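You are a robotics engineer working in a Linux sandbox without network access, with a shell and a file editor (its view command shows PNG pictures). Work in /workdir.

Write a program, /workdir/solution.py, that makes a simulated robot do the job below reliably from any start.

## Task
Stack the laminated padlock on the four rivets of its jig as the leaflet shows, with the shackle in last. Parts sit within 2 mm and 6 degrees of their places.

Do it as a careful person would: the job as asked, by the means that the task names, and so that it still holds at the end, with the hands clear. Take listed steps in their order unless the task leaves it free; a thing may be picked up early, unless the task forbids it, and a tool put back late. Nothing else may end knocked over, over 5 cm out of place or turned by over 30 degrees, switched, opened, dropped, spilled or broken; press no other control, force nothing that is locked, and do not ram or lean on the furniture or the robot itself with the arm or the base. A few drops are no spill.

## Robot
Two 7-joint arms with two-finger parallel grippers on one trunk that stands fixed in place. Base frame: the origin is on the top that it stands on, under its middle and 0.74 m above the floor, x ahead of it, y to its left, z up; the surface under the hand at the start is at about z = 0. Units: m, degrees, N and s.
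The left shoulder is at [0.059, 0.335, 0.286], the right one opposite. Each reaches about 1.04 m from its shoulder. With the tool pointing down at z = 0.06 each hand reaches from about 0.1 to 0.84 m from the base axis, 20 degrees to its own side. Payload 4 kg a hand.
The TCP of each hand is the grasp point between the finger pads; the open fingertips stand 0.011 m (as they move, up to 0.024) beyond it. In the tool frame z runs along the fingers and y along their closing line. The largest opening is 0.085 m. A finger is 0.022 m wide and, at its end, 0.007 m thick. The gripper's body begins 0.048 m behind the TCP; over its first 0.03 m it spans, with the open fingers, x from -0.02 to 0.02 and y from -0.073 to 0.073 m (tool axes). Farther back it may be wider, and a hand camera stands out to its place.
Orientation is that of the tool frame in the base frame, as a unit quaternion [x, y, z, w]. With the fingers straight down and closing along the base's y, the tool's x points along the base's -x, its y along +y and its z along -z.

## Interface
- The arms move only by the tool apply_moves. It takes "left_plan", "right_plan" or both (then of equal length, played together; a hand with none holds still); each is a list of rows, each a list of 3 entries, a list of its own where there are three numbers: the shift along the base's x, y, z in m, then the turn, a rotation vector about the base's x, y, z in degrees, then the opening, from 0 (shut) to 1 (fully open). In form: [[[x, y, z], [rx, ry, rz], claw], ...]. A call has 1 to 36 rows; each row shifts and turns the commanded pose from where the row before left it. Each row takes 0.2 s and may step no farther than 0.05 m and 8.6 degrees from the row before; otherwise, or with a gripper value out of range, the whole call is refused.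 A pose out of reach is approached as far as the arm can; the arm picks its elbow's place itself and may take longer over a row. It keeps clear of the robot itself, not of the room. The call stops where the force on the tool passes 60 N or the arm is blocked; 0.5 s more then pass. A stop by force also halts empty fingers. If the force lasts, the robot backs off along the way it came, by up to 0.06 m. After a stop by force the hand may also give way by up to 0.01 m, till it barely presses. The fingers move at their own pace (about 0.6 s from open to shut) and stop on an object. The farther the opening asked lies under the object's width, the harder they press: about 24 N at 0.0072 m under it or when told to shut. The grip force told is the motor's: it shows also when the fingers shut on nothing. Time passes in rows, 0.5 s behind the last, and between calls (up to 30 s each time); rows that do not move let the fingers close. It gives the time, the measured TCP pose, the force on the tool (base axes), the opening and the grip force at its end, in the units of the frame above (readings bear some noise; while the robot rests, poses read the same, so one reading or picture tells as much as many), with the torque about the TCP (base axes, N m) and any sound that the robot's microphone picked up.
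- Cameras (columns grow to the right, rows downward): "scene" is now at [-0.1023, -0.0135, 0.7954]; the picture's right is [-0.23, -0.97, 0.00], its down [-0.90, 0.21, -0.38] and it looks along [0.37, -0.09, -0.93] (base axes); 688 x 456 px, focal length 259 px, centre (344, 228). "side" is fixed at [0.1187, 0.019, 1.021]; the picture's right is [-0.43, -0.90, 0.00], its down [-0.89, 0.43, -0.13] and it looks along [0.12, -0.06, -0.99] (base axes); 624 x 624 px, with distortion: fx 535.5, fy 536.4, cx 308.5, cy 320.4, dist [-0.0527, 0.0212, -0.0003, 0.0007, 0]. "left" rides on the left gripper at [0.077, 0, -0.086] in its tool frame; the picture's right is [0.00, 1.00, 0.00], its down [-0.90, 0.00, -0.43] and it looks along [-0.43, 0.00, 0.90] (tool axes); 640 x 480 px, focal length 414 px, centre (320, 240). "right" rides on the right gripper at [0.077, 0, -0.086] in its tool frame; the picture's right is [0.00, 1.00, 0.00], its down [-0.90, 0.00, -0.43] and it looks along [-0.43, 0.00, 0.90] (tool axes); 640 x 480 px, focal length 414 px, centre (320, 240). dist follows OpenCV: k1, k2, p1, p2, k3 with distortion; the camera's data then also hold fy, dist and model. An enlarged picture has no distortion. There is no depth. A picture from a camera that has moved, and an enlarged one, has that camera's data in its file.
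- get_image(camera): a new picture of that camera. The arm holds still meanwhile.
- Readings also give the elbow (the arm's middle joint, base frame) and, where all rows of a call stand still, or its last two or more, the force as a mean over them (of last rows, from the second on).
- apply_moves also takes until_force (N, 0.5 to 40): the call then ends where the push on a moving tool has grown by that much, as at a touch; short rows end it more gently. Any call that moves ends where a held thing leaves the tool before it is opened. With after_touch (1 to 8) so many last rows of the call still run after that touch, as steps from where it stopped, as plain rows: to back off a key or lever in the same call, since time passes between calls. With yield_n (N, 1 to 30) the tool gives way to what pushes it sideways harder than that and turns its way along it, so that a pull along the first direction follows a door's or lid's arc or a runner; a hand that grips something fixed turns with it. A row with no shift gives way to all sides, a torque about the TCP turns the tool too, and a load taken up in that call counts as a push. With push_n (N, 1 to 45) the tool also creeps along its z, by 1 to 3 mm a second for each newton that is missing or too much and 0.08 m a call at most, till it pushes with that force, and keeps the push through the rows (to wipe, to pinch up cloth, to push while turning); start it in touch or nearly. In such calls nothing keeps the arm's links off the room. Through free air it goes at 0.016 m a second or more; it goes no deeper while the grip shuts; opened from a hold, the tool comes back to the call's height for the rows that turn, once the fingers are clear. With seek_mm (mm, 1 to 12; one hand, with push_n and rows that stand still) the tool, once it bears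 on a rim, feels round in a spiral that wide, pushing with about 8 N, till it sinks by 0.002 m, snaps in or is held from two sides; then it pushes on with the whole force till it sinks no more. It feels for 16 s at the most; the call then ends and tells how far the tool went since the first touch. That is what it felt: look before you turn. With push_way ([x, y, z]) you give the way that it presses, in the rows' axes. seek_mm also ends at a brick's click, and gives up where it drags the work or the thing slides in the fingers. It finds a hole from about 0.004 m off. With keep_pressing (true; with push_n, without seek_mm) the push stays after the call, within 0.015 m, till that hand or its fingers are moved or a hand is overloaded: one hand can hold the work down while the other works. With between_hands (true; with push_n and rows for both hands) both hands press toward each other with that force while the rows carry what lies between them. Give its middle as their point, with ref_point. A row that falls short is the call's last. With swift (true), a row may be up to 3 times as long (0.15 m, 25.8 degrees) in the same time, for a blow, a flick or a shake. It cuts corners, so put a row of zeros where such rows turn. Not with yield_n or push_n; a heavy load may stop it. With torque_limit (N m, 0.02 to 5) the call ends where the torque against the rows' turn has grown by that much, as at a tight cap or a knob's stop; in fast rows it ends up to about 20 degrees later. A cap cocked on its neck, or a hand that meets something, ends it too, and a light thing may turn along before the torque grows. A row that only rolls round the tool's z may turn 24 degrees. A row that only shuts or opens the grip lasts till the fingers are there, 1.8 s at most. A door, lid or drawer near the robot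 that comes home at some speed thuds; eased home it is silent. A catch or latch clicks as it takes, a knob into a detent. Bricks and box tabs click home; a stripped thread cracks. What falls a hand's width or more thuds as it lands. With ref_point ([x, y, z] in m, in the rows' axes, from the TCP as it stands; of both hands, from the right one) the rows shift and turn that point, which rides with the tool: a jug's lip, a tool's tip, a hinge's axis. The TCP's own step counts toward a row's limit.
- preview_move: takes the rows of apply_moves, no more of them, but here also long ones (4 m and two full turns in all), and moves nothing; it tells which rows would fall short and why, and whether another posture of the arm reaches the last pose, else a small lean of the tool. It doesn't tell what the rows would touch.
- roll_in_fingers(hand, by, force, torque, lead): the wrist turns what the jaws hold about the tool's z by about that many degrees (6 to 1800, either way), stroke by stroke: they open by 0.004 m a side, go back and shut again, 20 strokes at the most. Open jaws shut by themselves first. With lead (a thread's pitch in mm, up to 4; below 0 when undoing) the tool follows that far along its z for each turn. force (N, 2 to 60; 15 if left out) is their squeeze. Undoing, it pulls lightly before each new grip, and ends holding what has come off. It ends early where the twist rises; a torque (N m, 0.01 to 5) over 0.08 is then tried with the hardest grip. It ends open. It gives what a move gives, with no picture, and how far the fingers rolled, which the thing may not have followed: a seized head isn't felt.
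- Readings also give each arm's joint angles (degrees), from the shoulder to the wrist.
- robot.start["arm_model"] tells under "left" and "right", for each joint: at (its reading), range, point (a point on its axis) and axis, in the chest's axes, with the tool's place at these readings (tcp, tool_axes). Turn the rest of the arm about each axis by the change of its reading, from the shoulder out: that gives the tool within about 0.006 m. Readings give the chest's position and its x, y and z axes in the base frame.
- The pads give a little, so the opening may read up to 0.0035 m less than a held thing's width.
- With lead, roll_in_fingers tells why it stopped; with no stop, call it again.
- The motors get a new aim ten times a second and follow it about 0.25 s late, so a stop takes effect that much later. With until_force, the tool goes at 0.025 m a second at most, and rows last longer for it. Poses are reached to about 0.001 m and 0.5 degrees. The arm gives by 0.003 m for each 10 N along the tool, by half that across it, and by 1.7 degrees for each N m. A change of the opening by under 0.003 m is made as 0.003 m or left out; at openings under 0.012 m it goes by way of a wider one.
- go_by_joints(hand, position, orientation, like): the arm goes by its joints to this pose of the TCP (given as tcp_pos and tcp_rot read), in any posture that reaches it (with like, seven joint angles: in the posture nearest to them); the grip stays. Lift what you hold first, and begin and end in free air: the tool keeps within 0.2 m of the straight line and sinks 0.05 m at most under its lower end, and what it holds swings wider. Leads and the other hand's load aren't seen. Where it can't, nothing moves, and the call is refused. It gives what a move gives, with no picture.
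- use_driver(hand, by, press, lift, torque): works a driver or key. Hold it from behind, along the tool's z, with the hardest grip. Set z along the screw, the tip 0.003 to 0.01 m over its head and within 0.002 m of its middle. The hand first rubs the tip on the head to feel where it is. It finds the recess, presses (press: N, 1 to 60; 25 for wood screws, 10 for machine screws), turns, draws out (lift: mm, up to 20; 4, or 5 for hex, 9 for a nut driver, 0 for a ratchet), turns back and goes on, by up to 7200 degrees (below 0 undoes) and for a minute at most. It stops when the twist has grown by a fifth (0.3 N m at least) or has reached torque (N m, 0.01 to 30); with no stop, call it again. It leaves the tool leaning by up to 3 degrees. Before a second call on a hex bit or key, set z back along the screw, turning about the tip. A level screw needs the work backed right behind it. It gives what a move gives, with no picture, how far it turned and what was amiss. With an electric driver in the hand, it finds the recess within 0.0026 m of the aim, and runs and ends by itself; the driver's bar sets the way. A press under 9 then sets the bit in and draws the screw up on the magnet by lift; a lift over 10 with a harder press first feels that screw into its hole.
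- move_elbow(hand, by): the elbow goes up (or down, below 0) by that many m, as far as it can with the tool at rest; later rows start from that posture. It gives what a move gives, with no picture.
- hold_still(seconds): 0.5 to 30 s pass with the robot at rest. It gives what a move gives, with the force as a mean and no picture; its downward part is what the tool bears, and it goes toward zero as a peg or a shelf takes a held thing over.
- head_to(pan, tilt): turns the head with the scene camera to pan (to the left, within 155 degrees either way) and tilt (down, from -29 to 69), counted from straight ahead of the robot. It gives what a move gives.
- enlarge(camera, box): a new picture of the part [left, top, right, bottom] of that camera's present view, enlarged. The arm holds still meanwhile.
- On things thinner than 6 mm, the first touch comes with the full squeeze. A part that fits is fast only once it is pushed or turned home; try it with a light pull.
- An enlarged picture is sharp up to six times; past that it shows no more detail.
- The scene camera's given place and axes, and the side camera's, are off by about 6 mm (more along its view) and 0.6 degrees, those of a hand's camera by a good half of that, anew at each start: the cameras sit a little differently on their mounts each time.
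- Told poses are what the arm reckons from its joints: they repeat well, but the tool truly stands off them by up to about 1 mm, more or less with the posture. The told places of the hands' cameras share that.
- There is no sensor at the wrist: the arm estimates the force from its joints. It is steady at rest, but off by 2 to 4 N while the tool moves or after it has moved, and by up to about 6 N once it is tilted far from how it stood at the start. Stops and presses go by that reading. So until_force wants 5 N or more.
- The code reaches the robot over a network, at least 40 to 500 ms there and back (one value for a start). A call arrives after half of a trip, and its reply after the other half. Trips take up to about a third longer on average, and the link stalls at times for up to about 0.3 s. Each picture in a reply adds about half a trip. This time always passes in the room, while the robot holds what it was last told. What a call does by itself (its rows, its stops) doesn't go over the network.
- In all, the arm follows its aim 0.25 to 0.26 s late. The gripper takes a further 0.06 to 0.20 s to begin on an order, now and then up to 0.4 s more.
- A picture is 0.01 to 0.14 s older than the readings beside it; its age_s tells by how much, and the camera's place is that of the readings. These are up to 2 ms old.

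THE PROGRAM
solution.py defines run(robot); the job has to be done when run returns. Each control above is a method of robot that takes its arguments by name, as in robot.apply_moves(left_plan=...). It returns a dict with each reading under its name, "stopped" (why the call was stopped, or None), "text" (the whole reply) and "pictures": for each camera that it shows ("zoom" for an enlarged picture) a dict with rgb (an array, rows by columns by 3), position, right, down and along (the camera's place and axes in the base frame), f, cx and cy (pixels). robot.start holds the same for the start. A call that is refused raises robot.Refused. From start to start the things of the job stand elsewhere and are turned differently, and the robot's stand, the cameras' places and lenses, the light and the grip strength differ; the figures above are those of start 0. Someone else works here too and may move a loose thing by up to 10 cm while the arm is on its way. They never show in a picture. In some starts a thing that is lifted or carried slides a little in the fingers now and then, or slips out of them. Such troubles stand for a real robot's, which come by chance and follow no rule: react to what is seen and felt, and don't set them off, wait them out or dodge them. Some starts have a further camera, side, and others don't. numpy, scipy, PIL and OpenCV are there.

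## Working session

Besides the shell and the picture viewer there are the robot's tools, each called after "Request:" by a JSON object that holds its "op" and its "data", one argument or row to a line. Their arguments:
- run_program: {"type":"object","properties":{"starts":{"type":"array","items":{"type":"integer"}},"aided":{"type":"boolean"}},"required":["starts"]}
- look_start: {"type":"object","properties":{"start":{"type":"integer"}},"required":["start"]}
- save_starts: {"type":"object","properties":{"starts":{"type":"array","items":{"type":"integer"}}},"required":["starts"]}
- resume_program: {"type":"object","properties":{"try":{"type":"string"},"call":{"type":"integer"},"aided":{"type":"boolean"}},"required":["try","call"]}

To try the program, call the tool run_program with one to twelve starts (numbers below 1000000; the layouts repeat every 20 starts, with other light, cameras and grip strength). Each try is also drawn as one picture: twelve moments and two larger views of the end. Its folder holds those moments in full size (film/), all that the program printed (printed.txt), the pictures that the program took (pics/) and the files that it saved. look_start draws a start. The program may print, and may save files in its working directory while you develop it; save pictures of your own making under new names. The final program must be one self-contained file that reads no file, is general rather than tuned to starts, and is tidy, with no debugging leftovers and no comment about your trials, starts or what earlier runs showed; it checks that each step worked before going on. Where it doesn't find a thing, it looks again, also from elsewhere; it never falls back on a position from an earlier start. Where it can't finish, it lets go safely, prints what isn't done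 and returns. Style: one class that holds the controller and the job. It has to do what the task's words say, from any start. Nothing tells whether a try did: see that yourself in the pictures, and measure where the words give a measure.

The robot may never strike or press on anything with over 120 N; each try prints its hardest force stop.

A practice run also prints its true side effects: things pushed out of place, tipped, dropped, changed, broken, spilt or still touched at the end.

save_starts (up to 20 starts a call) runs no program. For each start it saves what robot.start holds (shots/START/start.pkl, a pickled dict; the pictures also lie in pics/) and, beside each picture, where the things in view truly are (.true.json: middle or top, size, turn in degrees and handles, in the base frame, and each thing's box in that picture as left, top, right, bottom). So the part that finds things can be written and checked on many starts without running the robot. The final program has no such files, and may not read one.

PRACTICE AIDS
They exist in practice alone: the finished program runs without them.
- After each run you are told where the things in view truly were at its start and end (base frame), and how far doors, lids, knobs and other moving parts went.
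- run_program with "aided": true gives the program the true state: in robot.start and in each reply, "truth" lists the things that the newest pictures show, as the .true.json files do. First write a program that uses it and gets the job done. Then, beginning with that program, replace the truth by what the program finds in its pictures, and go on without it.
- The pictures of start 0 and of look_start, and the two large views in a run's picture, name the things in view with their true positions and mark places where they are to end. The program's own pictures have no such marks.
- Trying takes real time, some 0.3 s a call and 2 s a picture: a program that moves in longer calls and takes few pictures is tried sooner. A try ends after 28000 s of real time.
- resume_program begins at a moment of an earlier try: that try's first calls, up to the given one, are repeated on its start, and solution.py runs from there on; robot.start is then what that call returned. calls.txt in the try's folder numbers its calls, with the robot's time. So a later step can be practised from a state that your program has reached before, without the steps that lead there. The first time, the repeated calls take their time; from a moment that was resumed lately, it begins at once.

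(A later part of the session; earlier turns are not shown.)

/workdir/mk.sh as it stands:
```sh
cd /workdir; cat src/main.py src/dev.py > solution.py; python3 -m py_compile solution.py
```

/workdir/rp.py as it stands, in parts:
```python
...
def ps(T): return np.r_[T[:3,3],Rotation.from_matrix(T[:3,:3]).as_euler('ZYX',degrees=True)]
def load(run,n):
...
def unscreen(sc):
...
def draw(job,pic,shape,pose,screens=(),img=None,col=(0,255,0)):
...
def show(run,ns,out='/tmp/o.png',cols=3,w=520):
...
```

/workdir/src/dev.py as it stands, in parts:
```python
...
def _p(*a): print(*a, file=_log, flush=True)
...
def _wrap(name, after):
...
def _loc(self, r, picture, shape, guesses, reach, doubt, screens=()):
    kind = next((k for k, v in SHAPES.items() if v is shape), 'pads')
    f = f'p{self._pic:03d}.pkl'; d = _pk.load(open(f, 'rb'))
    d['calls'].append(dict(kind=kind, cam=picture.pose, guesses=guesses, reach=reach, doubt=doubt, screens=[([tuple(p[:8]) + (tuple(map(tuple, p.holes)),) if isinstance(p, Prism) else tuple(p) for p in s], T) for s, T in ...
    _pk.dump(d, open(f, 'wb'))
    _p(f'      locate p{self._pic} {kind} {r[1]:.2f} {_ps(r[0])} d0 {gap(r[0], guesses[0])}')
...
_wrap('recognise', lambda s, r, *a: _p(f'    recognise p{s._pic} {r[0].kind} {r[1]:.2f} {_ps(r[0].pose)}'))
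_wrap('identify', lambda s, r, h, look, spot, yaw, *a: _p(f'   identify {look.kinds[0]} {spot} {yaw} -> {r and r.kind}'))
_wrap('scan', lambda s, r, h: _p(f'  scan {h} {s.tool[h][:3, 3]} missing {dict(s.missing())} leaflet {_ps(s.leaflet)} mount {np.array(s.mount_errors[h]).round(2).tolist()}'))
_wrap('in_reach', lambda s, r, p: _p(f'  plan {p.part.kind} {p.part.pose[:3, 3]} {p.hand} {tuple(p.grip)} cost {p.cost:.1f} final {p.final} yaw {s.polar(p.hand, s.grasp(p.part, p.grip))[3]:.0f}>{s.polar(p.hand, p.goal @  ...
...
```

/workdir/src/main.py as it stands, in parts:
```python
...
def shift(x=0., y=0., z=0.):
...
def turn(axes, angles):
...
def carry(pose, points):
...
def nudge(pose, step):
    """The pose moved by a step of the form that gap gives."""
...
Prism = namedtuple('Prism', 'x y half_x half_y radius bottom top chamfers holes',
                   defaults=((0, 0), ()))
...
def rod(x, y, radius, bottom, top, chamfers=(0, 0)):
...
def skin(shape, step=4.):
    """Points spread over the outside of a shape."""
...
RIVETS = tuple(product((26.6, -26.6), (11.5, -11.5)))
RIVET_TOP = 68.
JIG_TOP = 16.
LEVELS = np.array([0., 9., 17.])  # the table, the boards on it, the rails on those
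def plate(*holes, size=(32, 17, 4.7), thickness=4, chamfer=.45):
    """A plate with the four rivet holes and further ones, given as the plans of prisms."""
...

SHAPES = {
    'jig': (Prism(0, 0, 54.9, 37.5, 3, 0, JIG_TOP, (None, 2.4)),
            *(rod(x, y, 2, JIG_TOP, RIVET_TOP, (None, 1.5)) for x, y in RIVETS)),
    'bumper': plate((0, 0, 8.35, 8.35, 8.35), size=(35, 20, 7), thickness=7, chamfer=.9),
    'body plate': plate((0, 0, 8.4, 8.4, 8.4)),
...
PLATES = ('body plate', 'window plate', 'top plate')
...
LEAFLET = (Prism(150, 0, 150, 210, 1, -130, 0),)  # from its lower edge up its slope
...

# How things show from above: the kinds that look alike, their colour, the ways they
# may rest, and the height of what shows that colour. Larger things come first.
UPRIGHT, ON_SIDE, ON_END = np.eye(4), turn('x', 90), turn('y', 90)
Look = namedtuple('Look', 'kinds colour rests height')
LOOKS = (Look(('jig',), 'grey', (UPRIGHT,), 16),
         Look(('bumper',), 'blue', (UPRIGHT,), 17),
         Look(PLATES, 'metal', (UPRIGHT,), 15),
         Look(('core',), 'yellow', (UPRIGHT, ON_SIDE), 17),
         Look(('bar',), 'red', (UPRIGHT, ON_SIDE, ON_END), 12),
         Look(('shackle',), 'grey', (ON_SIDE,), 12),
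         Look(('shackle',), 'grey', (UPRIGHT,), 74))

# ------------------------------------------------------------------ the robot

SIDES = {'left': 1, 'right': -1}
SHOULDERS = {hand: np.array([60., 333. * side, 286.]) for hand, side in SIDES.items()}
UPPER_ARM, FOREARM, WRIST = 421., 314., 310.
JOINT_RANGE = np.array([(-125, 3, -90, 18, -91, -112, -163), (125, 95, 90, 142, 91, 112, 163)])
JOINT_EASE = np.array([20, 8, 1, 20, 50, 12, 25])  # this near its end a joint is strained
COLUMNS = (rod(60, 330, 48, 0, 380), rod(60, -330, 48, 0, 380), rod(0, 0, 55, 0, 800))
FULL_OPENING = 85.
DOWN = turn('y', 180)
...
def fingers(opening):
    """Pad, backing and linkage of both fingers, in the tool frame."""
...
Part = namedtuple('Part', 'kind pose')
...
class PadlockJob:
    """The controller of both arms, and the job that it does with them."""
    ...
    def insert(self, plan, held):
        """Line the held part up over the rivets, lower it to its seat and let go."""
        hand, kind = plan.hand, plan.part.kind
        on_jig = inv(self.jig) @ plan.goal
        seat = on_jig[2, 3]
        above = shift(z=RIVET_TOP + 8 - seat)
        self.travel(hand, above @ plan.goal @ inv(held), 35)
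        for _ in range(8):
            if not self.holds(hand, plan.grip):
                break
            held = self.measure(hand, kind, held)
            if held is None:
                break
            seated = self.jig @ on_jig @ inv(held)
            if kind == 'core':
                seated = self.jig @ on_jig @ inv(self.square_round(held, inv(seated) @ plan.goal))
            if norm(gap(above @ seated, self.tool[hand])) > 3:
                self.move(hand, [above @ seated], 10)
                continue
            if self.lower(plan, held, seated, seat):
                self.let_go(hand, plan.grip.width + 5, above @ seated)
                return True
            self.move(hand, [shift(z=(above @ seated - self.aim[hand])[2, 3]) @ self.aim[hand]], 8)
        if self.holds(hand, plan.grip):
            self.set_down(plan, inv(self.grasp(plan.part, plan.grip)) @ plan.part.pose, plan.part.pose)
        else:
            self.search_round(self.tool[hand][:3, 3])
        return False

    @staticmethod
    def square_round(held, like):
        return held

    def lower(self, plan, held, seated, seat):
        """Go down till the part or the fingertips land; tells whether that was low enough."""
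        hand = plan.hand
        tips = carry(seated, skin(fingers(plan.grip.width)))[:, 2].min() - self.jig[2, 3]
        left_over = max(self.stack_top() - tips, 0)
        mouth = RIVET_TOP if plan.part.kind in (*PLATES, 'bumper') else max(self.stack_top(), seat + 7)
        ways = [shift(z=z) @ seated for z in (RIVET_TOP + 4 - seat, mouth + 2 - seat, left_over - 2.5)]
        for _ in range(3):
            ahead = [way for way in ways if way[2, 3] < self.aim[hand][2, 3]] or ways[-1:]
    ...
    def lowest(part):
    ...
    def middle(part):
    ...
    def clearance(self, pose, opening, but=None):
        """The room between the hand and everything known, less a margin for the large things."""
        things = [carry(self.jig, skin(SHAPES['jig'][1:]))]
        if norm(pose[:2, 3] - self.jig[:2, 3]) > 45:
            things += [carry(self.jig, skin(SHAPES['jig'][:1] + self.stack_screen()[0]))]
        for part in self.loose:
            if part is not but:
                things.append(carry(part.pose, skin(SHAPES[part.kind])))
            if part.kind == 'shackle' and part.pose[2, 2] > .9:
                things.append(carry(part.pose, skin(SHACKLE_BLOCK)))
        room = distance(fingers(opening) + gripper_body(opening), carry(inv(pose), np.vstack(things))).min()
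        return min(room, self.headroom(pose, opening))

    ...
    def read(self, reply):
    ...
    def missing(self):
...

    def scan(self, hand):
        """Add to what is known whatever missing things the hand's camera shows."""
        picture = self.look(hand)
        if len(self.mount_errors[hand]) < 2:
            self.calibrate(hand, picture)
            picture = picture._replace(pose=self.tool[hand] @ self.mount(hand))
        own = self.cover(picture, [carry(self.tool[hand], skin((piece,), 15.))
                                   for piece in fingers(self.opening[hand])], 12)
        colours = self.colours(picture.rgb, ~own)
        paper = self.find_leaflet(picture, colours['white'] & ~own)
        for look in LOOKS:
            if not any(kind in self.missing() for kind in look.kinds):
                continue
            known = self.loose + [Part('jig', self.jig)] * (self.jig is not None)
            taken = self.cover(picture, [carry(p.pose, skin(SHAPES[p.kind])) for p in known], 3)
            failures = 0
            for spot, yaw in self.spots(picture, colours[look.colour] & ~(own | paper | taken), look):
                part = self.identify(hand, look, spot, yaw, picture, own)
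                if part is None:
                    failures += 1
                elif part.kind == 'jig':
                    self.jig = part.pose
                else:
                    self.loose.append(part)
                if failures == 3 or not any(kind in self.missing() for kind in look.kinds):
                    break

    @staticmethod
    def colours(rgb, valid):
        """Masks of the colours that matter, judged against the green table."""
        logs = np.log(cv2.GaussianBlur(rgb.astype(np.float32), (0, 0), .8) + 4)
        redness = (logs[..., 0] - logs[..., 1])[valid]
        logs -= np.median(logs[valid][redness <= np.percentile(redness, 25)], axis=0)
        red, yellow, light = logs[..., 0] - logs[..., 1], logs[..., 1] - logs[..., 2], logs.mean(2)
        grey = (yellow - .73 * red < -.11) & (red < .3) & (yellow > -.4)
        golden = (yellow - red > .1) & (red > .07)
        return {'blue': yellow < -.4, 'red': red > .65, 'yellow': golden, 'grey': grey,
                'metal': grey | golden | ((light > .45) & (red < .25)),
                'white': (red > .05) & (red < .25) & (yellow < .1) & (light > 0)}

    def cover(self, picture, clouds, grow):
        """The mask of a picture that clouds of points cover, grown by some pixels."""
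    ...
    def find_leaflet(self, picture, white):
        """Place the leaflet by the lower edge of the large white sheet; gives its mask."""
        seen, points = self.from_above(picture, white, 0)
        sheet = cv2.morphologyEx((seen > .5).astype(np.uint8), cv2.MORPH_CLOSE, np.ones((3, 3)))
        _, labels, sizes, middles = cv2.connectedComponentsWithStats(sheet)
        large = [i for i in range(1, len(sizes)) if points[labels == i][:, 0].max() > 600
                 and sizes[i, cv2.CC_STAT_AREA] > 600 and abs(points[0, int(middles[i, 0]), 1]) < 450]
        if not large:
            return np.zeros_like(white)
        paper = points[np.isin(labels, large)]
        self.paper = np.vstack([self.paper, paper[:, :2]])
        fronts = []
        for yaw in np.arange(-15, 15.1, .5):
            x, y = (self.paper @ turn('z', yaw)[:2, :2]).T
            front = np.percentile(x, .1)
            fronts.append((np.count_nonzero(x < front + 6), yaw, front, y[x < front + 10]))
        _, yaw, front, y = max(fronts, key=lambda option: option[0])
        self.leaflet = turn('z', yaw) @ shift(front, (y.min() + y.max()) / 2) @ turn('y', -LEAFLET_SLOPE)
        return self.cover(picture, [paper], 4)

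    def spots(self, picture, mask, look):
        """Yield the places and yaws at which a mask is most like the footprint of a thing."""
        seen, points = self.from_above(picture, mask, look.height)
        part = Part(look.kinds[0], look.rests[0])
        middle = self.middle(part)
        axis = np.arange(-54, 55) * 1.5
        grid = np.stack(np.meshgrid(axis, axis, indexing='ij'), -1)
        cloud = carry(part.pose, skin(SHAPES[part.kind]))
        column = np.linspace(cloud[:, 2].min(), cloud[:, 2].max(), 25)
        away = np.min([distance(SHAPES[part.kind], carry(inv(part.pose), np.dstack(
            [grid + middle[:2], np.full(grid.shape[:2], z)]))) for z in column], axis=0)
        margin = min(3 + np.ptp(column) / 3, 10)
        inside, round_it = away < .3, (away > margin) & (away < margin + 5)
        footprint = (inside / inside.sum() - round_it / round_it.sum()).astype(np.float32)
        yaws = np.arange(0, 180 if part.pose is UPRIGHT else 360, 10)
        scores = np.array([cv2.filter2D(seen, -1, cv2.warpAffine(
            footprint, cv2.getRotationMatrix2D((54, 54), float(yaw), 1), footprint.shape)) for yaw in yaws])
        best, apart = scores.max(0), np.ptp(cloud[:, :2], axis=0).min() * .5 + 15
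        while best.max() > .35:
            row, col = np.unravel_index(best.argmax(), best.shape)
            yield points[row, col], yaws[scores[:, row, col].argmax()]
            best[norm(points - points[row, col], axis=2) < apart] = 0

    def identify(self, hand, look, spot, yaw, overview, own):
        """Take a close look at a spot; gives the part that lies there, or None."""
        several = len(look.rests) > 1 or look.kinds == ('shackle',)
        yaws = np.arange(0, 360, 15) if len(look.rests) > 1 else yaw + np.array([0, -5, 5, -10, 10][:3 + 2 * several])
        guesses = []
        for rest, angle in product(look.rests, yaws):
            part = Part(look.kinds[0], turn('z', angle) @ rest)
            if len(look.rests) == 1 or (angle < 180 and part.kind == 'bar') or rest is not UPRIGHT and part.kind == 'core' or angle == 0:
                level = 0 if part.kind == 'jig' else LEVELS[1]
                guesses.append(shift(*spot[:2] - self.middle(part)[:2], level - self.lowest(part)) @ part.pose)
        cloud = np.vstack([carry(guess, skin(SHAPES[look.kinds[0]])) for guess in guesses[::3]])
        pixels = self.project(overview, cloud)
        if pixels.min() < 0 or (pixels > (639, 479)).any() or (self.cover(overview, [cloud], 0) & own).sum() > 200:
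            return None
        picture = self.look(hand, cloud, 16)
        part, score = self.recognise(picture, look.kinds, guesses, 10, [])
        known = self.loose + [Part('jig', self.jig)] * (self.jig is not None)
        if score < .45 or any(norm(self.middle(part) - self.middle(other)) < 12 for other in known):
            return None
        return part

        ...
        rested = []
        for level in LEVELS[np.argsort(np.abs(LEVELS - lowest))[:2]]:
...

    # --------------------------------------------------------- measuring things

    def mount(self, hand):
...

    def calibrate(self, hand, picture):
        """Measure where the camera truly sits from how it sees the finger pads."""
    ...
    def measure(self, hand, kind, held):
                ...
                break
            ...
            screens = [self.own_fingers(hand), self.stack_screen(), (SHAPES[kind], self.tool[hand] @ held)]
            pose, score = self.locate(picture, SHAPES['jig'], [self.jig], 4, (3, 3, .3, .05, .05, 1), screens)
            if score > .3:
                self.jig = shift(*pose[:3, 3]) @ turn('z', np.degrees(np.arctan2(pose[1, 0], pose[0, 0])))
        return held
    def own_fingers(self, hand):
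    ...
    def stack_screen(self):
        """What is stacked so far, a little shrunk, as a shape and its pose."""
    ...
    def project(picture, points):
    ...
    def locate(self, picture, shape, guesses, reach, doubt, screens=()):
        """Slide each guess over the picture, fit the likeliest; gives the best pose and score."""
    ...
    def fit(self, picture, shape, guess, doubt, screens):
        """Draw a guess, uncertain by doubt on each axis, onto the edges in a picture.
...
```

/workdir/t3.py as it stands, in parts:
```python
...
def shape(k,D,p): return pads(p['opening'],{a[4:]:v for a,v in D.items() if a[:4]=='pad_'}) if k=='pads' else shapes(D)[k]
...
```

View /tmp/o.png

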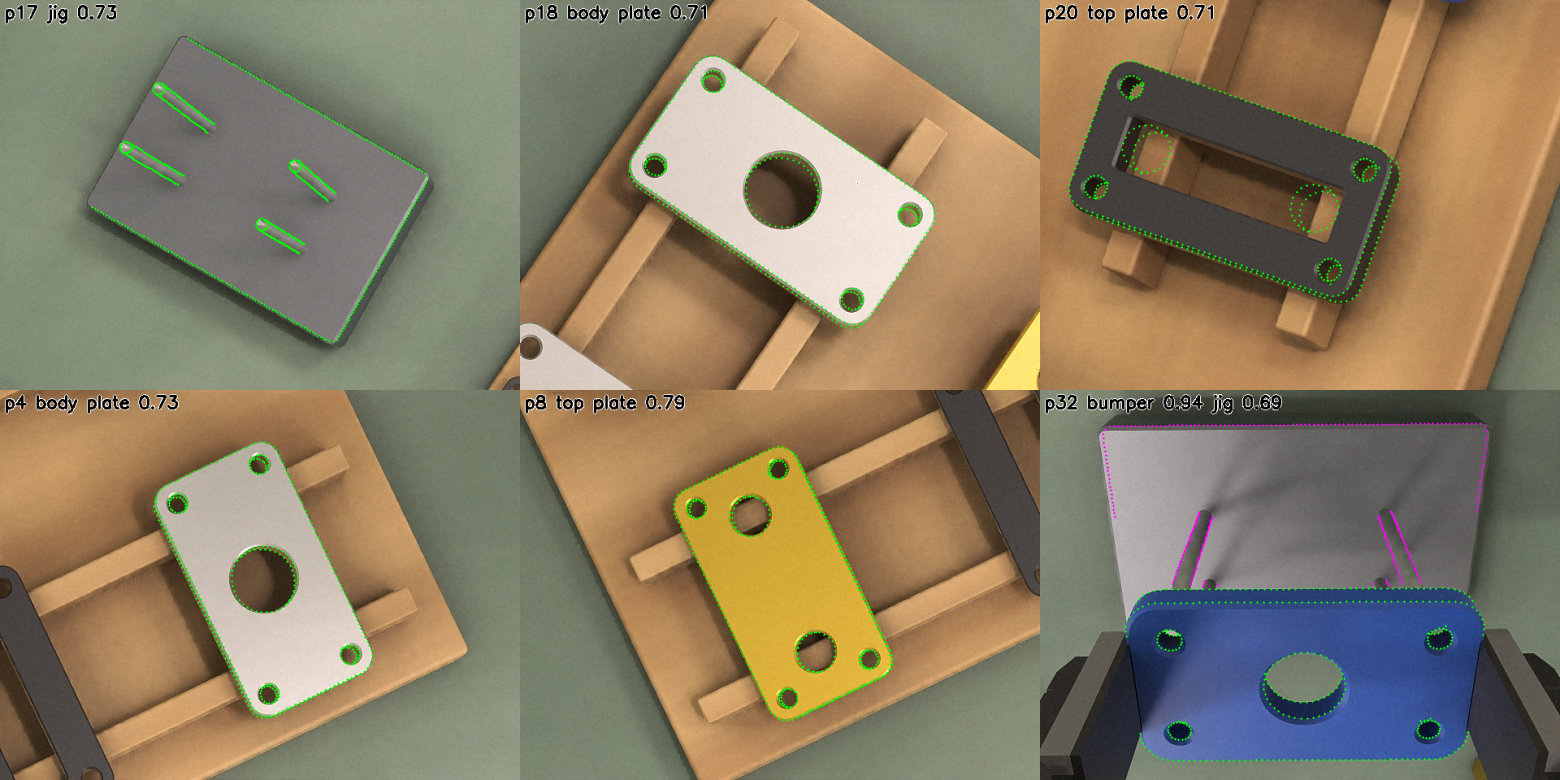

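```bash
cd /workdir && python3 - <<'E'
s=open('src/main.py').read()
def rep(a,b,n=1):
    global s
    assert s.count(a)==n,(s.count(a),a)
    s=s.replace(a,b)
rep("""SHAPES = {
    'jig': (Prism(0, 0, 54.9, 37.5, 3, 0, JIG_TOP, (None, 2.4)),
            *(rod(x, y, 2, JIG_TOP, RIVET_TOP, (None, 1.5)) for x, y in RIVETS)),
""","""PINS = tuple(rod(x, y, 2, JIG_TOP, RIVET_TOP, (None, 1.5)) for x, y in RIVETS)
SHAPES = {
    'jig': (Prism(0, 0, 54.9, 37.5, 3, 0, JIG_TOP - 2.4, (None, 0)),
            Prism(0, 0, 52.5, 35.1, 1, 0, JIG_TOP, (None, 0)), *PINS),
""")
rep("""        things = [carry(self.jig, skin(SHAPES['jig'][1:]))]
        if norm(pose[:2, 3] - self.jig[:2, 3]) > 45:
            things += [carry(self.jig, skin(SHAPES['jig'][:1] + self.stack_screen()[0]))]
""","""        over_jig = norm(pose[:2, 3] - self.jig[:2, 3]) < 45
        things = [carry(self.jig, skin(PINS if over_jig else SHAPES['jig'] + self.stack_screen()[0]))]
""")
a=s.index("# How things show from above"); b=s.index("# ------------------------------------------------------------------ the robot")
s=s[:a]+'''UPRIGHT, ON_SIDE, ON_END = np.eye(4), turn('x', 90), turn('y', 90)


def spun(rests, yaws=(0, -5, 5)):
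    return tuple(turn('z', yaw) @ rest for rest in rests for yaw in yaws)


# How things show from above: the kinds that look alike, their colour, the height of what
# shows that colour, and the ways they may rest; the first of these gives the footprint.
Look = namedtuple('Look', 'kinds colour height rests')
LOOKS = (Look(('jig',), 'grey', 16, spun([UPRIGHT])),
         Look(('bumper',), 'blue', 17, spun([UPRIGHT])),
         Look(PLATES, 'metal', 15, spun([UPRIGHT])),
         Look(('core',), 'yellow', 17, (UPRIGHT, *spun([ON_SIDE], range(0, 360, 15)))),
         Look(('bar',), 'red', 12, spun([UPRIGHT, ON_SIDE, ON_END], range(0, 180, 15))),
         Look(('shackle',), 'grey', 74, spun([UPRIGHT], (0, -6, 6, -12, 12))),
         Look(('shackle',), 'grey', 12, spun([ON_SIDE], (0, -6, 6, -12, 12))))

'''+s[b:]
a=s.index("    def scan(self, hand):"); b=s.index("    @staticmethod\n    def colours")
s=s[:a]+'''    def scan(self, hand):
        """Add to what is known whatever missing things the hand's camera shows."""
        picture = self.look(hand)
        if len(self.mount_errors[hand]) < 2:
            self.calibrate(hand, picture)
            picture = picture._replace(pose=self.tool[hand] @ self.mount(hand))
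        own = self.cover(picture, [carry(self.tool[hand], skin((piece,), 15.))
                                   for piece in fingers(self.opening[hand])], 12)
        colours = self.colours(picture.rgb, ~own)
        self.find_leaflet(picture, colours['white'] & ~own)
        for look in LOOKS:
            failures = 0
            for guesses in self.candidates(picture, look, colours[look.colour], own):
                failures += not self.identify(hand, look.kinds, guesses)
                if failures == 4:
                    break

    def known(self):
        return self.loose + [Part('jig', self.jig)] * (self.jig is not None)

    def candidates(self, picture, look, mask, own):
        """While a thing of this look is missing, yield guesses for each place where it may lie."""
        if not set(look.kinds) & set(self.missing()):
            return
        clouds = [carry(part.pose, skin(SHAPES[part.kind])) for part in self.known()]
        clouds += [skin((column._replace(top=200),), 15.) for column in COLUMNS]
        if self.leaflet is not None:
            clouds.append(carry(self.leaflet, skin(LEAFLET, 15.)))
        for spot, yaw in self.spots(picture, mask & ~own & ~self.cover(picture, clouds, 3), look):
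            parts = [Part(look.kinds[0], turn('z', yaw) @ rest) for rest in look.rests]
            guesses = [shift(*spot[:2] - self.middle(part)[:2], LEVELS[1] - self.lowest(part)) @ part.pose
                       for part in parts]
            cloud = carry(guesses[0], skin(SHAPES[look.kinds[0]]))
            pixels = self.project(picture, cloud)
            whole = pixels.min() > 0 and (pixels < own.shape[::-1]).all()
            if whole and (self.cover(picture, [cloud], 0) & own).sum() < 200:
                yield guesses
            if not set(look.kinds) & set(self.missing()):
                return

'''+s[b:]
rep('''        """Place the leaflet by the lower edge of the large white sheet; gives its mask."""''','''        """Place the leaflet by the lower edge of the large white sheet."""''')
rep('''        if not large:
            return np.zeros_like(white)
        paper = points[np.isin(labels, large)]
        self.paper = np.vstack([self.paper, paper[:, :2]])
''','''        if not large:
            return
        self.paper = np.vstack([self.paper, points[np.isin(labels, large)][:, :2]])
''')
rep('''        return self.cover(picture, [paper], 4)
''','')
rep("180 if part.pose is UPRIGHT else 360","180 if part.pose[2, 2] > .9 else 360")
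a=s.index("    def identify(self"); b=s.index("    # --------------------------------------------------------- measuring things")
s=s[:a]+'''    def identify(self, hand, kinds, guesses):
        """Take a close look where a thing may lie, and note it; tells whether one is there."""
        cloud = np.vstack([carry(guess, skin(SHAPES[kinds[0]])) for guess in guesses])
        part, score = self.recognise(self.look(hand, cloud, 14), kinds, guesses, [])
        if score < .45 or any(norm(self.middle(part) - self.middle(other)) < 12 for other in self.known()):
            return False
        if part.kind == 'jig':
            self.jig = part.pose
        else:
            self.loose.append(part)
        return True

    def inspect(self, hand, part):
        """Measure a part anew from close by; gives None if it is not there."""
        picture = self.look(hand, carry(part.pose, skin(SHAPES[part.kind])), 20)
        pivot = shift(*self.middle(part))
        guesses = [shift(z=z) @ pivot @ turn('z', yaw) @ inv(pivot) @ part.pose
                   for z, yaw in product((0, -8, 8), (0, -5, 5))]
        kinds = PLATES if part.kind in PLATES else (part.kind,)
        part, score = self.recognise(picture, kinds, guesses, [self.own_fingers(hand)])
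        return part if score > .45 else None

    def recognise(self, picture, kinds, guesses, screens):
        """The part, of one of these kinds and near a guess, that fits a picture best, and its score."""
        common = plate() if kinds == PLATES else SHAPES[kinds[0]]
        pose, _ = self.locate(picture, common, guesses, 12, (8, 8, 8, .05, .05, 8), screens)
        # Most likely it rests squarely on one of the levels.
        part = Part(kinds[0], pose)
        ray = self.middle(part) - picture.pose[:3, 3]
        rested = [shift(*ray * (level - self.lowest(part)) / ray[2]) @ pose
                  for level in (LEVELS[:1] if part.kind == 'jig' else LEVELS)]
        pose, score, kind = max(((*self.fit(picture, SHAPES[kind], guess, (5, 5, .15, .05, .05, 5), screens), kind)
                                 for kind in kinds for guess in rested), key=lambda fit: fit[1])
        if score < .75 and kind != 'jig':
            pivot = shift(*self.middle(Part(kind, pose)))
            leans = [nudge(pivot, np.r_[0, 0, 0, x, y, 0]) @ inv(pivot) @ pose
                     for x, y in product((0, -12, 12), repeat=2)]
            leaning, merit = self.locate(picture, SHAPES[kind], leans, 4, (8, 8, 8, 6, 6, 6), screens)
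            if merit > score + .1:
                pose, score = leaning, merit
        return Part(kind, pose), score

'''+s[b:]
rep("""                self.jig = shift(*pose[:3, 3]) @ turn""","""                self.jig = shift(*pose[:2, 3]) @ turn""")
rep("(3, 3, .3, .05, .05, 1)","(3, 3, .1, .05, .05, 1)")
rep("""            if kind == 'core':
                seated = self.jig @ on_jig @ inv(self.square_round(held, inv(seated) @ plan.goal))
""","")
rep("""    @staticmethod
    def square_round(held, like):
        return held

""","")
open('src/main.py','w').write(s)
d=open('src/dev.py').read()
d=d.replace("_wrap('identify', lambda s, r, h, look, spot, yaw, *a: _p(f'   identify {look.kinds[0]} {spot} {yaw} -> {r and r.kind}'))\n","")
d=d.replace("if v is shape), 'pads')","if v is shape), 'pads' if isinstance(shape[0], Line) else 'plain')")
d+='''
_rec = PadlockJob.recognise
def _rec2(self, picture, kinds, guesses, screens):
    r = _rec(self, picture, kinds, guesses, screens)
    f = f'p{self._pic:03d}.pkl'; d = _pk.load(open(f, 'rb'))
    d['rec'] = dict(kinds=kinds, guesses=guesses, screens=d['calls'][0]['screens'])
    d['calls'] = [dict(d['calls'][0], kind=r[0].kind, result=(r[0].pose, r[1]))]
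    _pk.dump(d, open(f, 'wb'))
    return r
PadlockJob.recognise = _rec2
'''
open('src/dev.py','w').write(d)
E
cat > /tmp/t.py <<'E'
import sys,time; sys.path.insert(0,'/workdir')
from rp import *
R='/workdir/runs/015_start0'
for n in (2,3,4,5,6,7,8,9,10,17,18,19,20,21,25,27,29,31):
    job,pic,d=load(R,n); c=d['calls'][0]
    kinds=PLATES if c['kind'] in PLATES else (c['kind'],)
    t=time.time(); part,sc=job.recognise(pic,kinds,c['guesses'],unscreen(c['screens']))
    print(n,part.kind,round(sc,2),ps(part.pose),round(time.time()-t,1))
for n in (32,33):
    job,pic,d=load(R,n); c=d['calls'][-1]
    for z in (.1,3):
        pose,sc=job.locate(pic,SHAPES['jig'],[shift(334.5,-80)@turn('z',90)],4,(3,3,z,.05,.05,1),unscreen(c['screens']))
        print(n,round(sc,2),ps(pose))
im=draw(job,pic,SHAPES['jig'],pose,unscreen(c['screens']))
job,pic,d=load(R,17); part,sc=job.recognise(pic,('jig',),d['calls'][0]['guesses'],[])
im2=draw(job,pic,SHAPES['jig'],part.pose)
print(im.shape,im2.shape)
cv2.imwrite('/tmp/o.png',np.hstack([cv2.resize(im,(800,600)),cv2.resize(im2,(800,600))]))
E
python3 /tmp/t.py
```

```text
2 jig 0.15 [339.06 163.28  -0.04  -4.93  -0.    -0.  ] 0.2
3 jig 0.21 [274.98 269.61   0.01  -5.02  -0.01  -0.  ] 0.2
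4 body plate 0.72 [238.81 270.78  16.96  85.12  -0.    -0.  ] 0.3
5 body plate 0.86 [374.14 164.72  16.96  85.09  -0.01  -0.  ] 0.2
6 body plate 0.83 [302.42 170.88  16.96  85.07  -0.01   0.  ] 0.2
7 top plate 0.82 [230.73 177.03  16.95  85.06  -0.01  -0.  ] 0.2
8 top plate 0.71 [382.13 258.49  16.96  85.21  -0.    -0.  ] 0.3
9 window plate 0.79 [310.45 264.54  16.98  85.06  -0.     0.  ] 0.2
10 window plate 0.79 [366.15  70.91  16.98  85.03  -0.01  -0.  ] 0.2
17 jig 0.44 [334.83 -79.96   0.    90.02   0.02  -0.04] 0.2
18 body plate 0.66 [220.38  83.43   8.98  85.     0.    -0.01] 0.3
19 body plate 0.69 [293.52  77.01   9.    85.26   0.    -0.  ] 0.3
20 window plate 0.83 [ 314.31 -273.58   16.97  100.02   -0.02   -0.  ] 0.2
21 core 0.85 [ 228.97 -159.46   -0.      0.     -0.     -0.  ] 0.2
25 bumper 0.83 [ 244.79 -286.57   16.99  100.08   -0.     -0.  ] 0.1
27 bar 0.94 [ 352.12 -331.29    9.     85.57    0.     -0.  ] 0.2
29 shackle 0.77 [ 392.46 -296.67    8.99   99.53   -0.     -0.  ] 0.1
31 bumper 0.93 [ 243.46 -286.13   16.86  100.1    -0.     -0.01] 0.3
32 0.51 [334.64 -79.94  -0.01  90.05  -0.03  -0.  ]
32 0.53 [334.58 -79.89  -0.26  90.05  -0.03  -0.01]
33 0.49 [334.58 -80.09   0.    90.06  -0.01  -0.  ]
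33 0.52 [334.47 -80.    -0.4   90.06  -0.03  -0.  ]
(480, 640, 3) (480, 640, 3)
```

View /tmp/o.png

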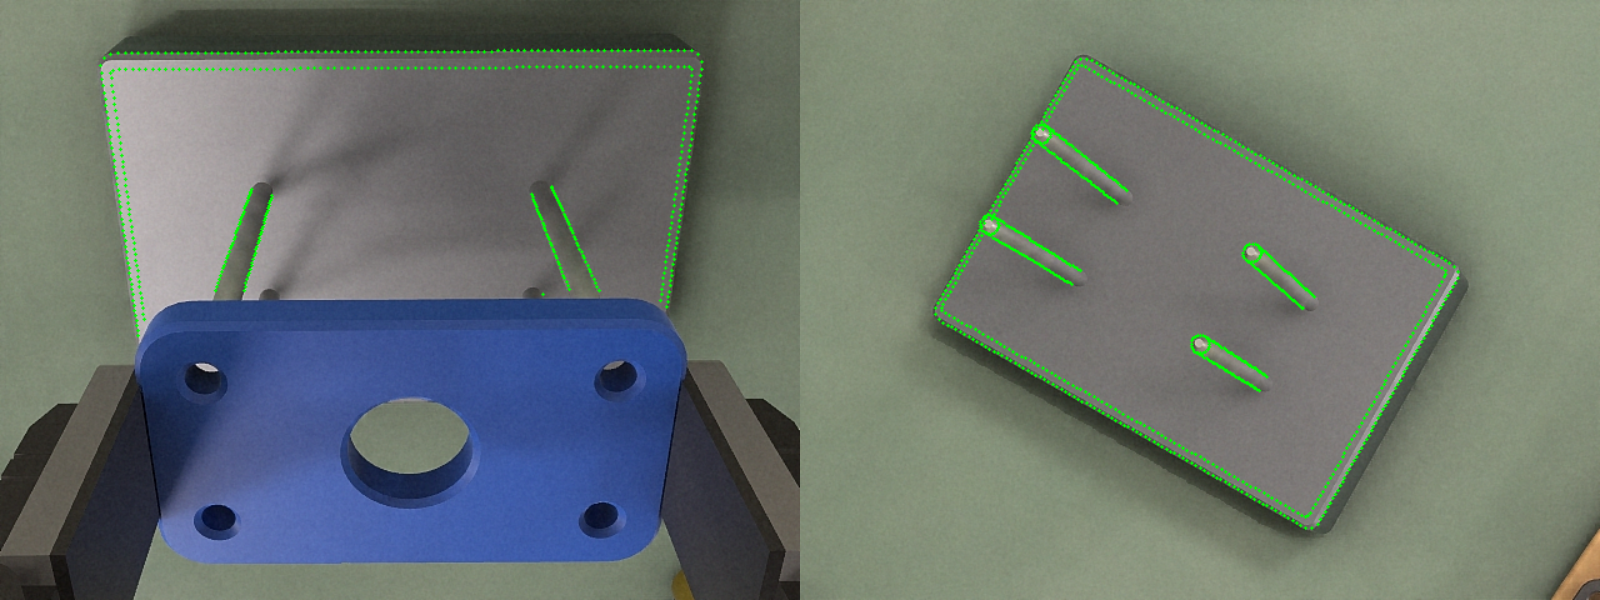

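```bash
cd /workdir && cat > /tmp/t.py <<'E'
import sys,time; sys.path.insert(0,'/workdir')
from rp import *
R='/workdir/runs/015_start0'
data=[(load(R,n),n) for n in (17,32,33)]
for hx,hy in ((54.9,37.5),(55,37.5),(55,37.7)):
  for c in (1.,1.2,1.4,1.6):
    sh=(Prism(0,0,hx,hy,3,0,16-c,(None,0)),Prism(0,0,hx-c,hy-c,3-c,0,16,(None,0)),*PINS)
    o=[]
    for (job,pic,d),n in data:
        pose,sc=job.locate(pic,sh,[shift(334.5,-80)@turn('z',90)],4,(3,3,3,.05,.05,1),unscreen(d['calls'][-1]['screens']))
        o.append(f'{sc:.2f} {ps(pose)[:3]}')
    print(hx,hy,c,*o)
E
python3 /tmp/t.py
```

```text
54.9 37.5 1.0 0.49 [335.13 -78.75   1.  ] 0.68 [334.81 -80.09  -0.7 ] 0.65 [334.71 -80.2   -0.85]
54.9 37.5 1.2 0.53 [335.15 -79.16   1.53] 0.62 [334.91 -80.14  -0.33] 0.61 [334.82 -80.23  -0.51]
54.9 37.5 1.4 0.47 [335.1  -78.97   0.95] 0.51 [334.78 -80.06  -0.49] 0.53 [334.47 -80.    -1.4 ]
54.9 37.5 1.6 0.46 [335.11 -78.58   1.84] 0.52 [334.58 -79.89  -1.06] 0.52 [334.47 -80.    -1.2 ]
55 37.5 1.0 0.53 [335.05 -77.74   2.79] 0.68 [334.74 -80.09  -0.99] 0.65 [334.65 -80.2   -1.1 ]
55 37.5 1.2 0.52 [335.15 -79.3    1.1 ] 0.62 [334.91 -80.13  -0.64] 0.60 [334.77 -80.23  -0.78]
55 37.5 1.4 0.48 [334.93 -79.41  -0.16] 0.51 [334.71 -80.05  -0.8 ] 0.51 [334.76 -80.26  -0.28]
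55 37.5 1.6 0.46 [335.1  -78.8    1.27] 0.53 [334.51 -79.89  -1.35] 0.53 [334.4  -79.98  -1.51]
55 37.7 1.0 0.62 [334.82 -77.54   3.32] 0.67 [334.57 -80.06  -0.9 ] 0.64 [334.47 -80.16  -1.05]
55 37.7 1.2 0.53 [335.05 -79.93  -1.29] 0.61 [334.74 -80.1   -0.58] 0.59 [334.62 -80.19  -0.69]
55 37.7 1.4 0.48 [334.94 -79.27   0.2 ] 0.57 [334.3  -79.84  -1.58] 0.58 [334.19 -79.95  -1.74]
55 37.7 1.6 0.46 [334.92 -78.81   1.26] 0.56 [334.3  -79.84  -1.37] 0.56 [334.19 -79.95  -1.53]
```

```bash
cd /workdir && python3 - <<'E'
s=open('src/main.py').read()
def rep(a,b,n=1):
    global s
    assert s.count(a)==n,(s.count(a),a)
    s=s.replace(a,b)
rep("""(Prism(0, 0, 54.9, 37.5, 3, 0, JIG_TOP - 2.4, (None, 0)),
            Prism(0, 0, 52.5, 35.1, 1, 0,""","""(Prism(0, 0, 55, 37.5, 3, 0, JIG_TOP - 1, (None, 0)),
            Prism(0, 0, 54, 36.5, 2, 0,""")
rep("if score < .45 or any","if score < .38 or any")
open('src/main.py','w').write(s)
E
sh mk.sh
cat > tr.sh <<'E'
# compact trace view
cut -c1-${2:-170} $1/trace.txt | grep -v "locate" | sed 's/  */ /g; s/stopped in row \([0-9]*\).*the force on the tool changed.*/touch row \1/'
E
```

```text
(no output)
```

Request:
{"op": "run_program", "data": {
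  "starts": [0],
  "aided": true
}}

```text
start 0: the program ran to its end; ended at 342 s after 173 calls; force stops 0; side effects: none; picture: runs/016_start0/film.png
truly, at the start (base frame, m): blue bumper middle [0.244, -0.286, 0.021], turned -80.0 degrees; silver body plate middle [0.223, 0.083, 0.019], turned -95.0 degrees; silver body plate middle [0.375, 0.165, 0.019], turned -95.0 degrees; silver body plate middle [0.239, 0.271, 0.019], turned -95.0 degrees; silver body plate middle [0.295, 0.077, 0.019], turned -95.0 degrees; silver body plate middle [0.303, 0.171, 0.019], turned -95.0 degrees; black window plate middle [0.367, 0.071, 0.019], turned -95.0 degrees; black window plate middle [0.311, 0.265, 0.019], turned -95.0 degrees; black window plate middle [0.315, -0.274, 0.019], turned -80.0 degrees; gold top plate middle [0.231, 0.177, 0.019], turned -95.0 degrees; gold top plate middle [0.383, 0.258, 0.019], turned -95.0 degrees; brass lock core middle [0.229, -0.159, 0.017], turned 17.0 degrees; red locking bar middle [0.351, -0.331, 0.015], turned 85.0 degrees; loose shackle middle [0.392, -0.297, 0.045], turned -80.0 degrees; laminated padlock leaflet middle [0.569, -0.091, 0.133], turned -90.0 degrees; plate board middle [0.303, 0.171, 0.009], turned -95.0 degrees
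truly, at the end (base frame, m): blue bumper middle [0.336, -0.08, 0.02], turned -90.0 degrees; silver body plate middle [0.337, -0.08, 0.029], turned -90.0 degrees; silver body plate middle [0.336, -0.08, 0.025], turned -90.0 degrees; silver body plate middle [0.336, -0.08, 0.041], turned -90.0 degrees; silver body plate middle [0.336, -0.08, 0.037], turned -90.0 degrees; silver body plate middle [0.337, -0.08, 0.033], turned -90.0 degrees; black window plate middle [0.367, 0.071, 0.019], turned -95.0 degrees; black window plate middle [0.311, 0.265, 0.019], turned -95.0 degrees; black window plate middle [0.315, -0.274, 0.019], turned -80.0 degrees; gold top plate middle [0.231, 0.177, 0.019], turned -95.0 degrees; gold top plate middle [0.383, 0.258, 0.019], turned -95.0 degrees; brass lock core middle [0.336, -0.08, 0.033], turned 22.0 degrees; red locking bar middle [0.351, -0.331, 0.015], turned 85.0 degrees; loose shackle middle [0.392, -0.297, 0.045], turned -80.0 degrees; padlock parts board middle [0.321, -0.309, 0.012], turned -80.0 degrees; plate board middle [0.303, 0.171, 0.009], turned -95.0 degrees
retry core 16; Stopped: no core was found. Not stacked: core, window plate, bar, window plate, window plate, top plate, top plate, shackle
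```

```bash
cd /workdir && sh tr.sh runs/016_start0 | sed -n '/plan bumper/,/ADD core/p'; grep -B3 "confirm" runs/016_start0/trace.txt | grep locate | cut -c1-150
```

```text
 plan bumper [ 245. -286.9 17. ] left (180, 70, 0) cost 3.8 final True yaw 190>180 ok True
 recognise p26 bumper 0.93 [ 243.7 -286. 16.9 100.1 0. -0. ]
 move left t=48.6 ok [0.5 0.3 0.1 0. 0. 0. ] F [-0.4, -0.1, 0.1] w 81.2 
 pick [ 0. -0. 16.3 -90. 0. 180. ] w 70.0 jig [335.1 -79.3 0.1 90. -0. -0. ]
 measure [ -1.1 -0. 16.4 -89.9 0.4 -179.9] w 70.0 jig [335. -79.6 0. 90. 0. 0. ]
 move left t=61.9 ok [-0.2 -0.1 2.8 -0.1 -0.1 -0.1] F [0.0, -0.7, 3.1] w 70.0 
 lower True
 insert True
 confirm True
ADD bumper 16 True t=65.0 cpu=11
 plan body plate [374.2 165. 17. ] left (180, 64, 0) cost 0.3 final True yaw 175>180 ok True
 recognise p29 body plate 0.77 [374.2 164.7 16.9 85.1 -0. -0. ]
 move left t=73.0 ok [-0.3 -0.2 -0.7 0.2 0.1 -0.1] F [0.2, -1.4, 0.1] w 75.2 
 pick [ 0. 0. 15.5 -90. 0. 180. ] w 64.0 jig [335. -79.6 0. 90. 0. 0. ]
 measure [ -0.4 0. 15.2 -90.1 -0.7 -179.6] w 64.0 jig [335.2 -79.6 0. 90. 0. 0. ]
 move left t=85.7 SHORT [-0.3 -0.4 2.5 -0. 0.1 0.2] F [0.2, -1.1, 0.5] w 64.0 touch row 27
 lower True
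 insert True
 confirm True
ADD body plate 23 True t=88.4 cpu=12
 plan body plate [220.3 83.9 9. ] left (180, 64, 0) cost 2.0 final True yaw 175>180 ok True
 recognise p32 body plate 0.76 [223. 83.7 16.9 85.1 -0. -0. ]
 move left t=97.7 ok [-0.2 -0.3 -0.4 -0. -0.2 -0. ] F [-0.1, -1.4, -0.4] w 74.8 
 pick [ 0. 0. 15.5 -90. 0. 180. ] w 64.0 jig [335.2 -79.6 0. 90. 0. 0. ]
 measure [ -0.6 -0. 15.2 -90. -0.1 -179.3] w 64.0 jig [335.3 -79.5 0. 90.1 0. 0. ]
 move left t=108.8 ok [-0.4 -0.7 1.4 0.1 0.1 -0. ] F [0.4, -0.7, 0.6] w 64.0 
 lower True
 insert True
 confirm True
ADD body plate 27 True t=111.3 cpu=13
 plan body plate [302.5 171.1 17. ] left (180, 64, 0) cost 2.1 final True yaw 175>180 ok True
 recognise p35 body plate 0.84 [302.2 171.5 16.9 85.1 -0. -0. ]
 move left t=120.4 ok [ 0. -0.6 -0.1 -0. 0. -0.2] F [0.0, -1.2, -0.7] w 75.2 
 pick [ 0. 0. 15.5 -90. 0. 180. ] w 64.0 jig [335.3 -79.5 0. 90.1 0. 0. ]
 measure [ -0.4 -0. 15.6 -90.1 -0.4 -179.6] w 64.0 jig [335.4 -79.8 0. 90.1 0. 0. ]
 move left t=131.9 ok [-0.2 -0.1 1.6 -0. 0.1 -0.1] F [-0.4, -1.0, -0.1] w 64.0 
 lower True
 insert True
 confirm True
ADD body plate 31 True t=134.4 cpu=15
 plan body plate [293.6 77.7 13. ] left (180, 64, 10) cost 2.4 final True yaw 175>180 ok True
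 recognise p38 body plate 0.92 [294.1 77.7 15.9 85. -0.1 0.3]
 move left t=143.0 ok [ 0.4 0.4 -0.2 0. -0.2 0.2] F [0.6, -1.7, -0.3] w 75.2 
 pick [ 0.3 0. 17.3 -90. -0. 170.3] w 64.0 jig [335.4 -79.8 0. 90.1 0. 0. ]
 measure [ -0.7 -0. 16.7 -89.9 -0.1 170.6] w 64.0 jig [335.6 -79.5 0. 90. 0. 0. ]
 move left t=153.8 ok [-0.6 -0.1 1.1 -0.1 0.1 0.1] F [-0.1, -1.0, 1.4] w 64.0 
 lower True
 insert True
 confirm True
ADD body plate 35 True t=156.3 cpu=16
 plan body plate [238.9 271. 17. ] right (180, 64, 0) cost 3.7 final True yaw -185>-180 ok True
 recognise p41 body plate 0.88 [239.1 271.5 17. 85.2 -0. 0. ]
 move right t=175.4 ok [-0. 0.2 -0.4 0.1 -0.1 -0. ] F [0.5, -0.1, 2.1] w 75.2 
 pick [ -0. 0. 15.5 -90. 0. -180. ] w 64.0 jig [335.6 -79.5 0. 90. 0. 0. ]
 measure [ -0.5 -0.1 16.3 -90. -0.2 -179.3] w 64.0 jig [336.4 -79.6 0. 90.1 0. 0. ]
 move right t=184.4 SHORT [ 0.7 -0.1 29.2 0.2 0.5 0. ] F [-0.5, -2.5, 1.9] w 64.0 touch row 7
 move right t=185.6 SHORT [ 0.5 0.1 29.3 0.1 0. 0. ] F [-0.8, -1.6, 1.7] w 64.0 touch row 3
 lower False
 measure [ -0.5 -0.1 16.2 -90.1 -0.3 -179. ] w 64.0 jig [336.7 -79.3 0. 90.1 0. 0. ]
 move right t=188.9 SHORT [-0.6 0.5 28.5 0. 0.3 -0.4] F [-2.2, 0.1, 1.8] w 64.0 touch row 8
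 move right t=192.5 ok [-0.8 0.3 1.3 0. -0.1 -0.1] F [-2.5, -0.1, 5.1] w 64.0 
 lower True
 insert True
 confirm True
ADD body plate 39 True t=195.0 cpu=18
 plan core [ 228.9 -159. -0. ] left (180, 16, 0) cost 3.2 final True yaw 90>90 ok True
 recognise p45 core 0.89 [ 229.2 -158.9 -0. -5. -0. -0. ]
 move left t=212.2 ok [-0.2 0.3 -0.7 -0.3 0.2 0.1] F [0.6, -0.9, 0.0] w 27.3 
 pick [ 0. -0. 43.7 -90. 0. 180. ] w 16.1 jig [336.7 -79.3 0. 90.1 0. 0. ]
 measure [ 0.3 -0.1 42.3 -90. 0.3 -179.5] w 16.1 jig [336.2 -79.4 0. 89.9 0. 0. ]
 move left t=222.1 ok [-0.5 -0.3 1.8 0.3 -0.3 -0. ] F [0.0, 0.8, 4.5] w 16.1 
 lower True
 insert True
 confirm False
ADD core 16 False t=225.3 cpu=19
      locate p28 bumper 0.73 [334.9 -79.6  15.6  89.9  -0.2  -0. ] d0 [-0.1 -0.  -0.4  0.2 -0.  -0.1]
      locate p31 body plate 0.68 [334.8 -80.1  22.3  90.5   0.2   0. ] d0 [-0.3 -0.5 -0.7 -0.2  0.   0.5]
      locate p34 body plate 0.63 [335.2 -79.6  26.3  90.3   0.4  -0. ] d0 [-0.1 -0.1 -0.7 -0.4 -0.   0.2]
      locate p37 body plate 0.73 [335.  -79.7  29.9  90.1   0.1   0.3] d0 [-0.4  0.1 -1.1 -0.1  0.3  0. ]
      locate p40 body plate 0.74 [334.8 -79.3  34.2  90.2   0.1   0.4] d0 [-0.8  0.2 -0.8 -0.1  0.4  0.2]
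      locate p44 body plate 0.70 [336.1 -78.9  37.6  90.1  -0.    0.8] d0 [-0.6  0.3 -1.4  0.   0.8 -0. ]
      locate p47 core 0.82 [335.7 -80.2  18.7  89.9  -1.3   0.1] d0 [-0.5 -0.8  2.7  1.3  0.1  0. ]
```

```bash
cd /workdir && grep -E "locate p(39|42|43|46|47) " runs/016_start0/trace.txt | cut -c1-170; python3 -c "
from rp import *
show('runs/016_start0',[39,42,46,47],cols=2,w=800)"
```

```text
      locate p39 body plate 0.90 [ -0.7  -0.   16.7 -89.9  -0.1 170.6] d0 [-1.  -0.  -0.6 -0.1 -0.3  0.1]
      locate p39 jig 0.49 [335.6 -79.5  -0.   90.   -0.   -0. ] d0 [ 0.2  0.3 -0.   0.  -0.  -0.1]
      locate p42 body plate 0.88 [  -0.5   -0.1   16.3  -90.    -0.2 -179.3] d0 [-0.5 -0.1  0.8 -0.2 -0.7 -0. ]
      locate p42 jig 0.56 [336.4 -79.6  -0.4  90.1   0.    0. ] d0 [ 0.8 -0.1 -0.4 -0.   0.   0.1]
      locate p43 body plate 0.86 [  -0.5   -0.1   16.2  -90.1   -0.3 -179. ] d0 [ 0.  -0.1 -0.1 -0.1 -0.3 -0. ]
      locate p43 jig 0.56 [336.7 -79.3   0.1  90.1  -0.   -0. ] d0 [ 0.3  0.3  0.1  0.  -0.  -0. ]
      locate p46 core 0.79 [   0.3   -0.1   42.3  -90.     0.3 -179.5] d0 [ 0.3 -0.1 -1.5  0.3 -0.5  0. ]
      locate p46 jig 0.56 [336.2 -79.4   0.1  89.9   0.   -0. ] d0 [-0.5 -0.1  0.1 -0.  -0.  -0.2]
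      locate p47 core 0.82 [335.7 -80.2  18.7  89.9  -1.3   0.1] d0 [-0.5 -0.8  2.7  1.3  0.1  0. ]
```

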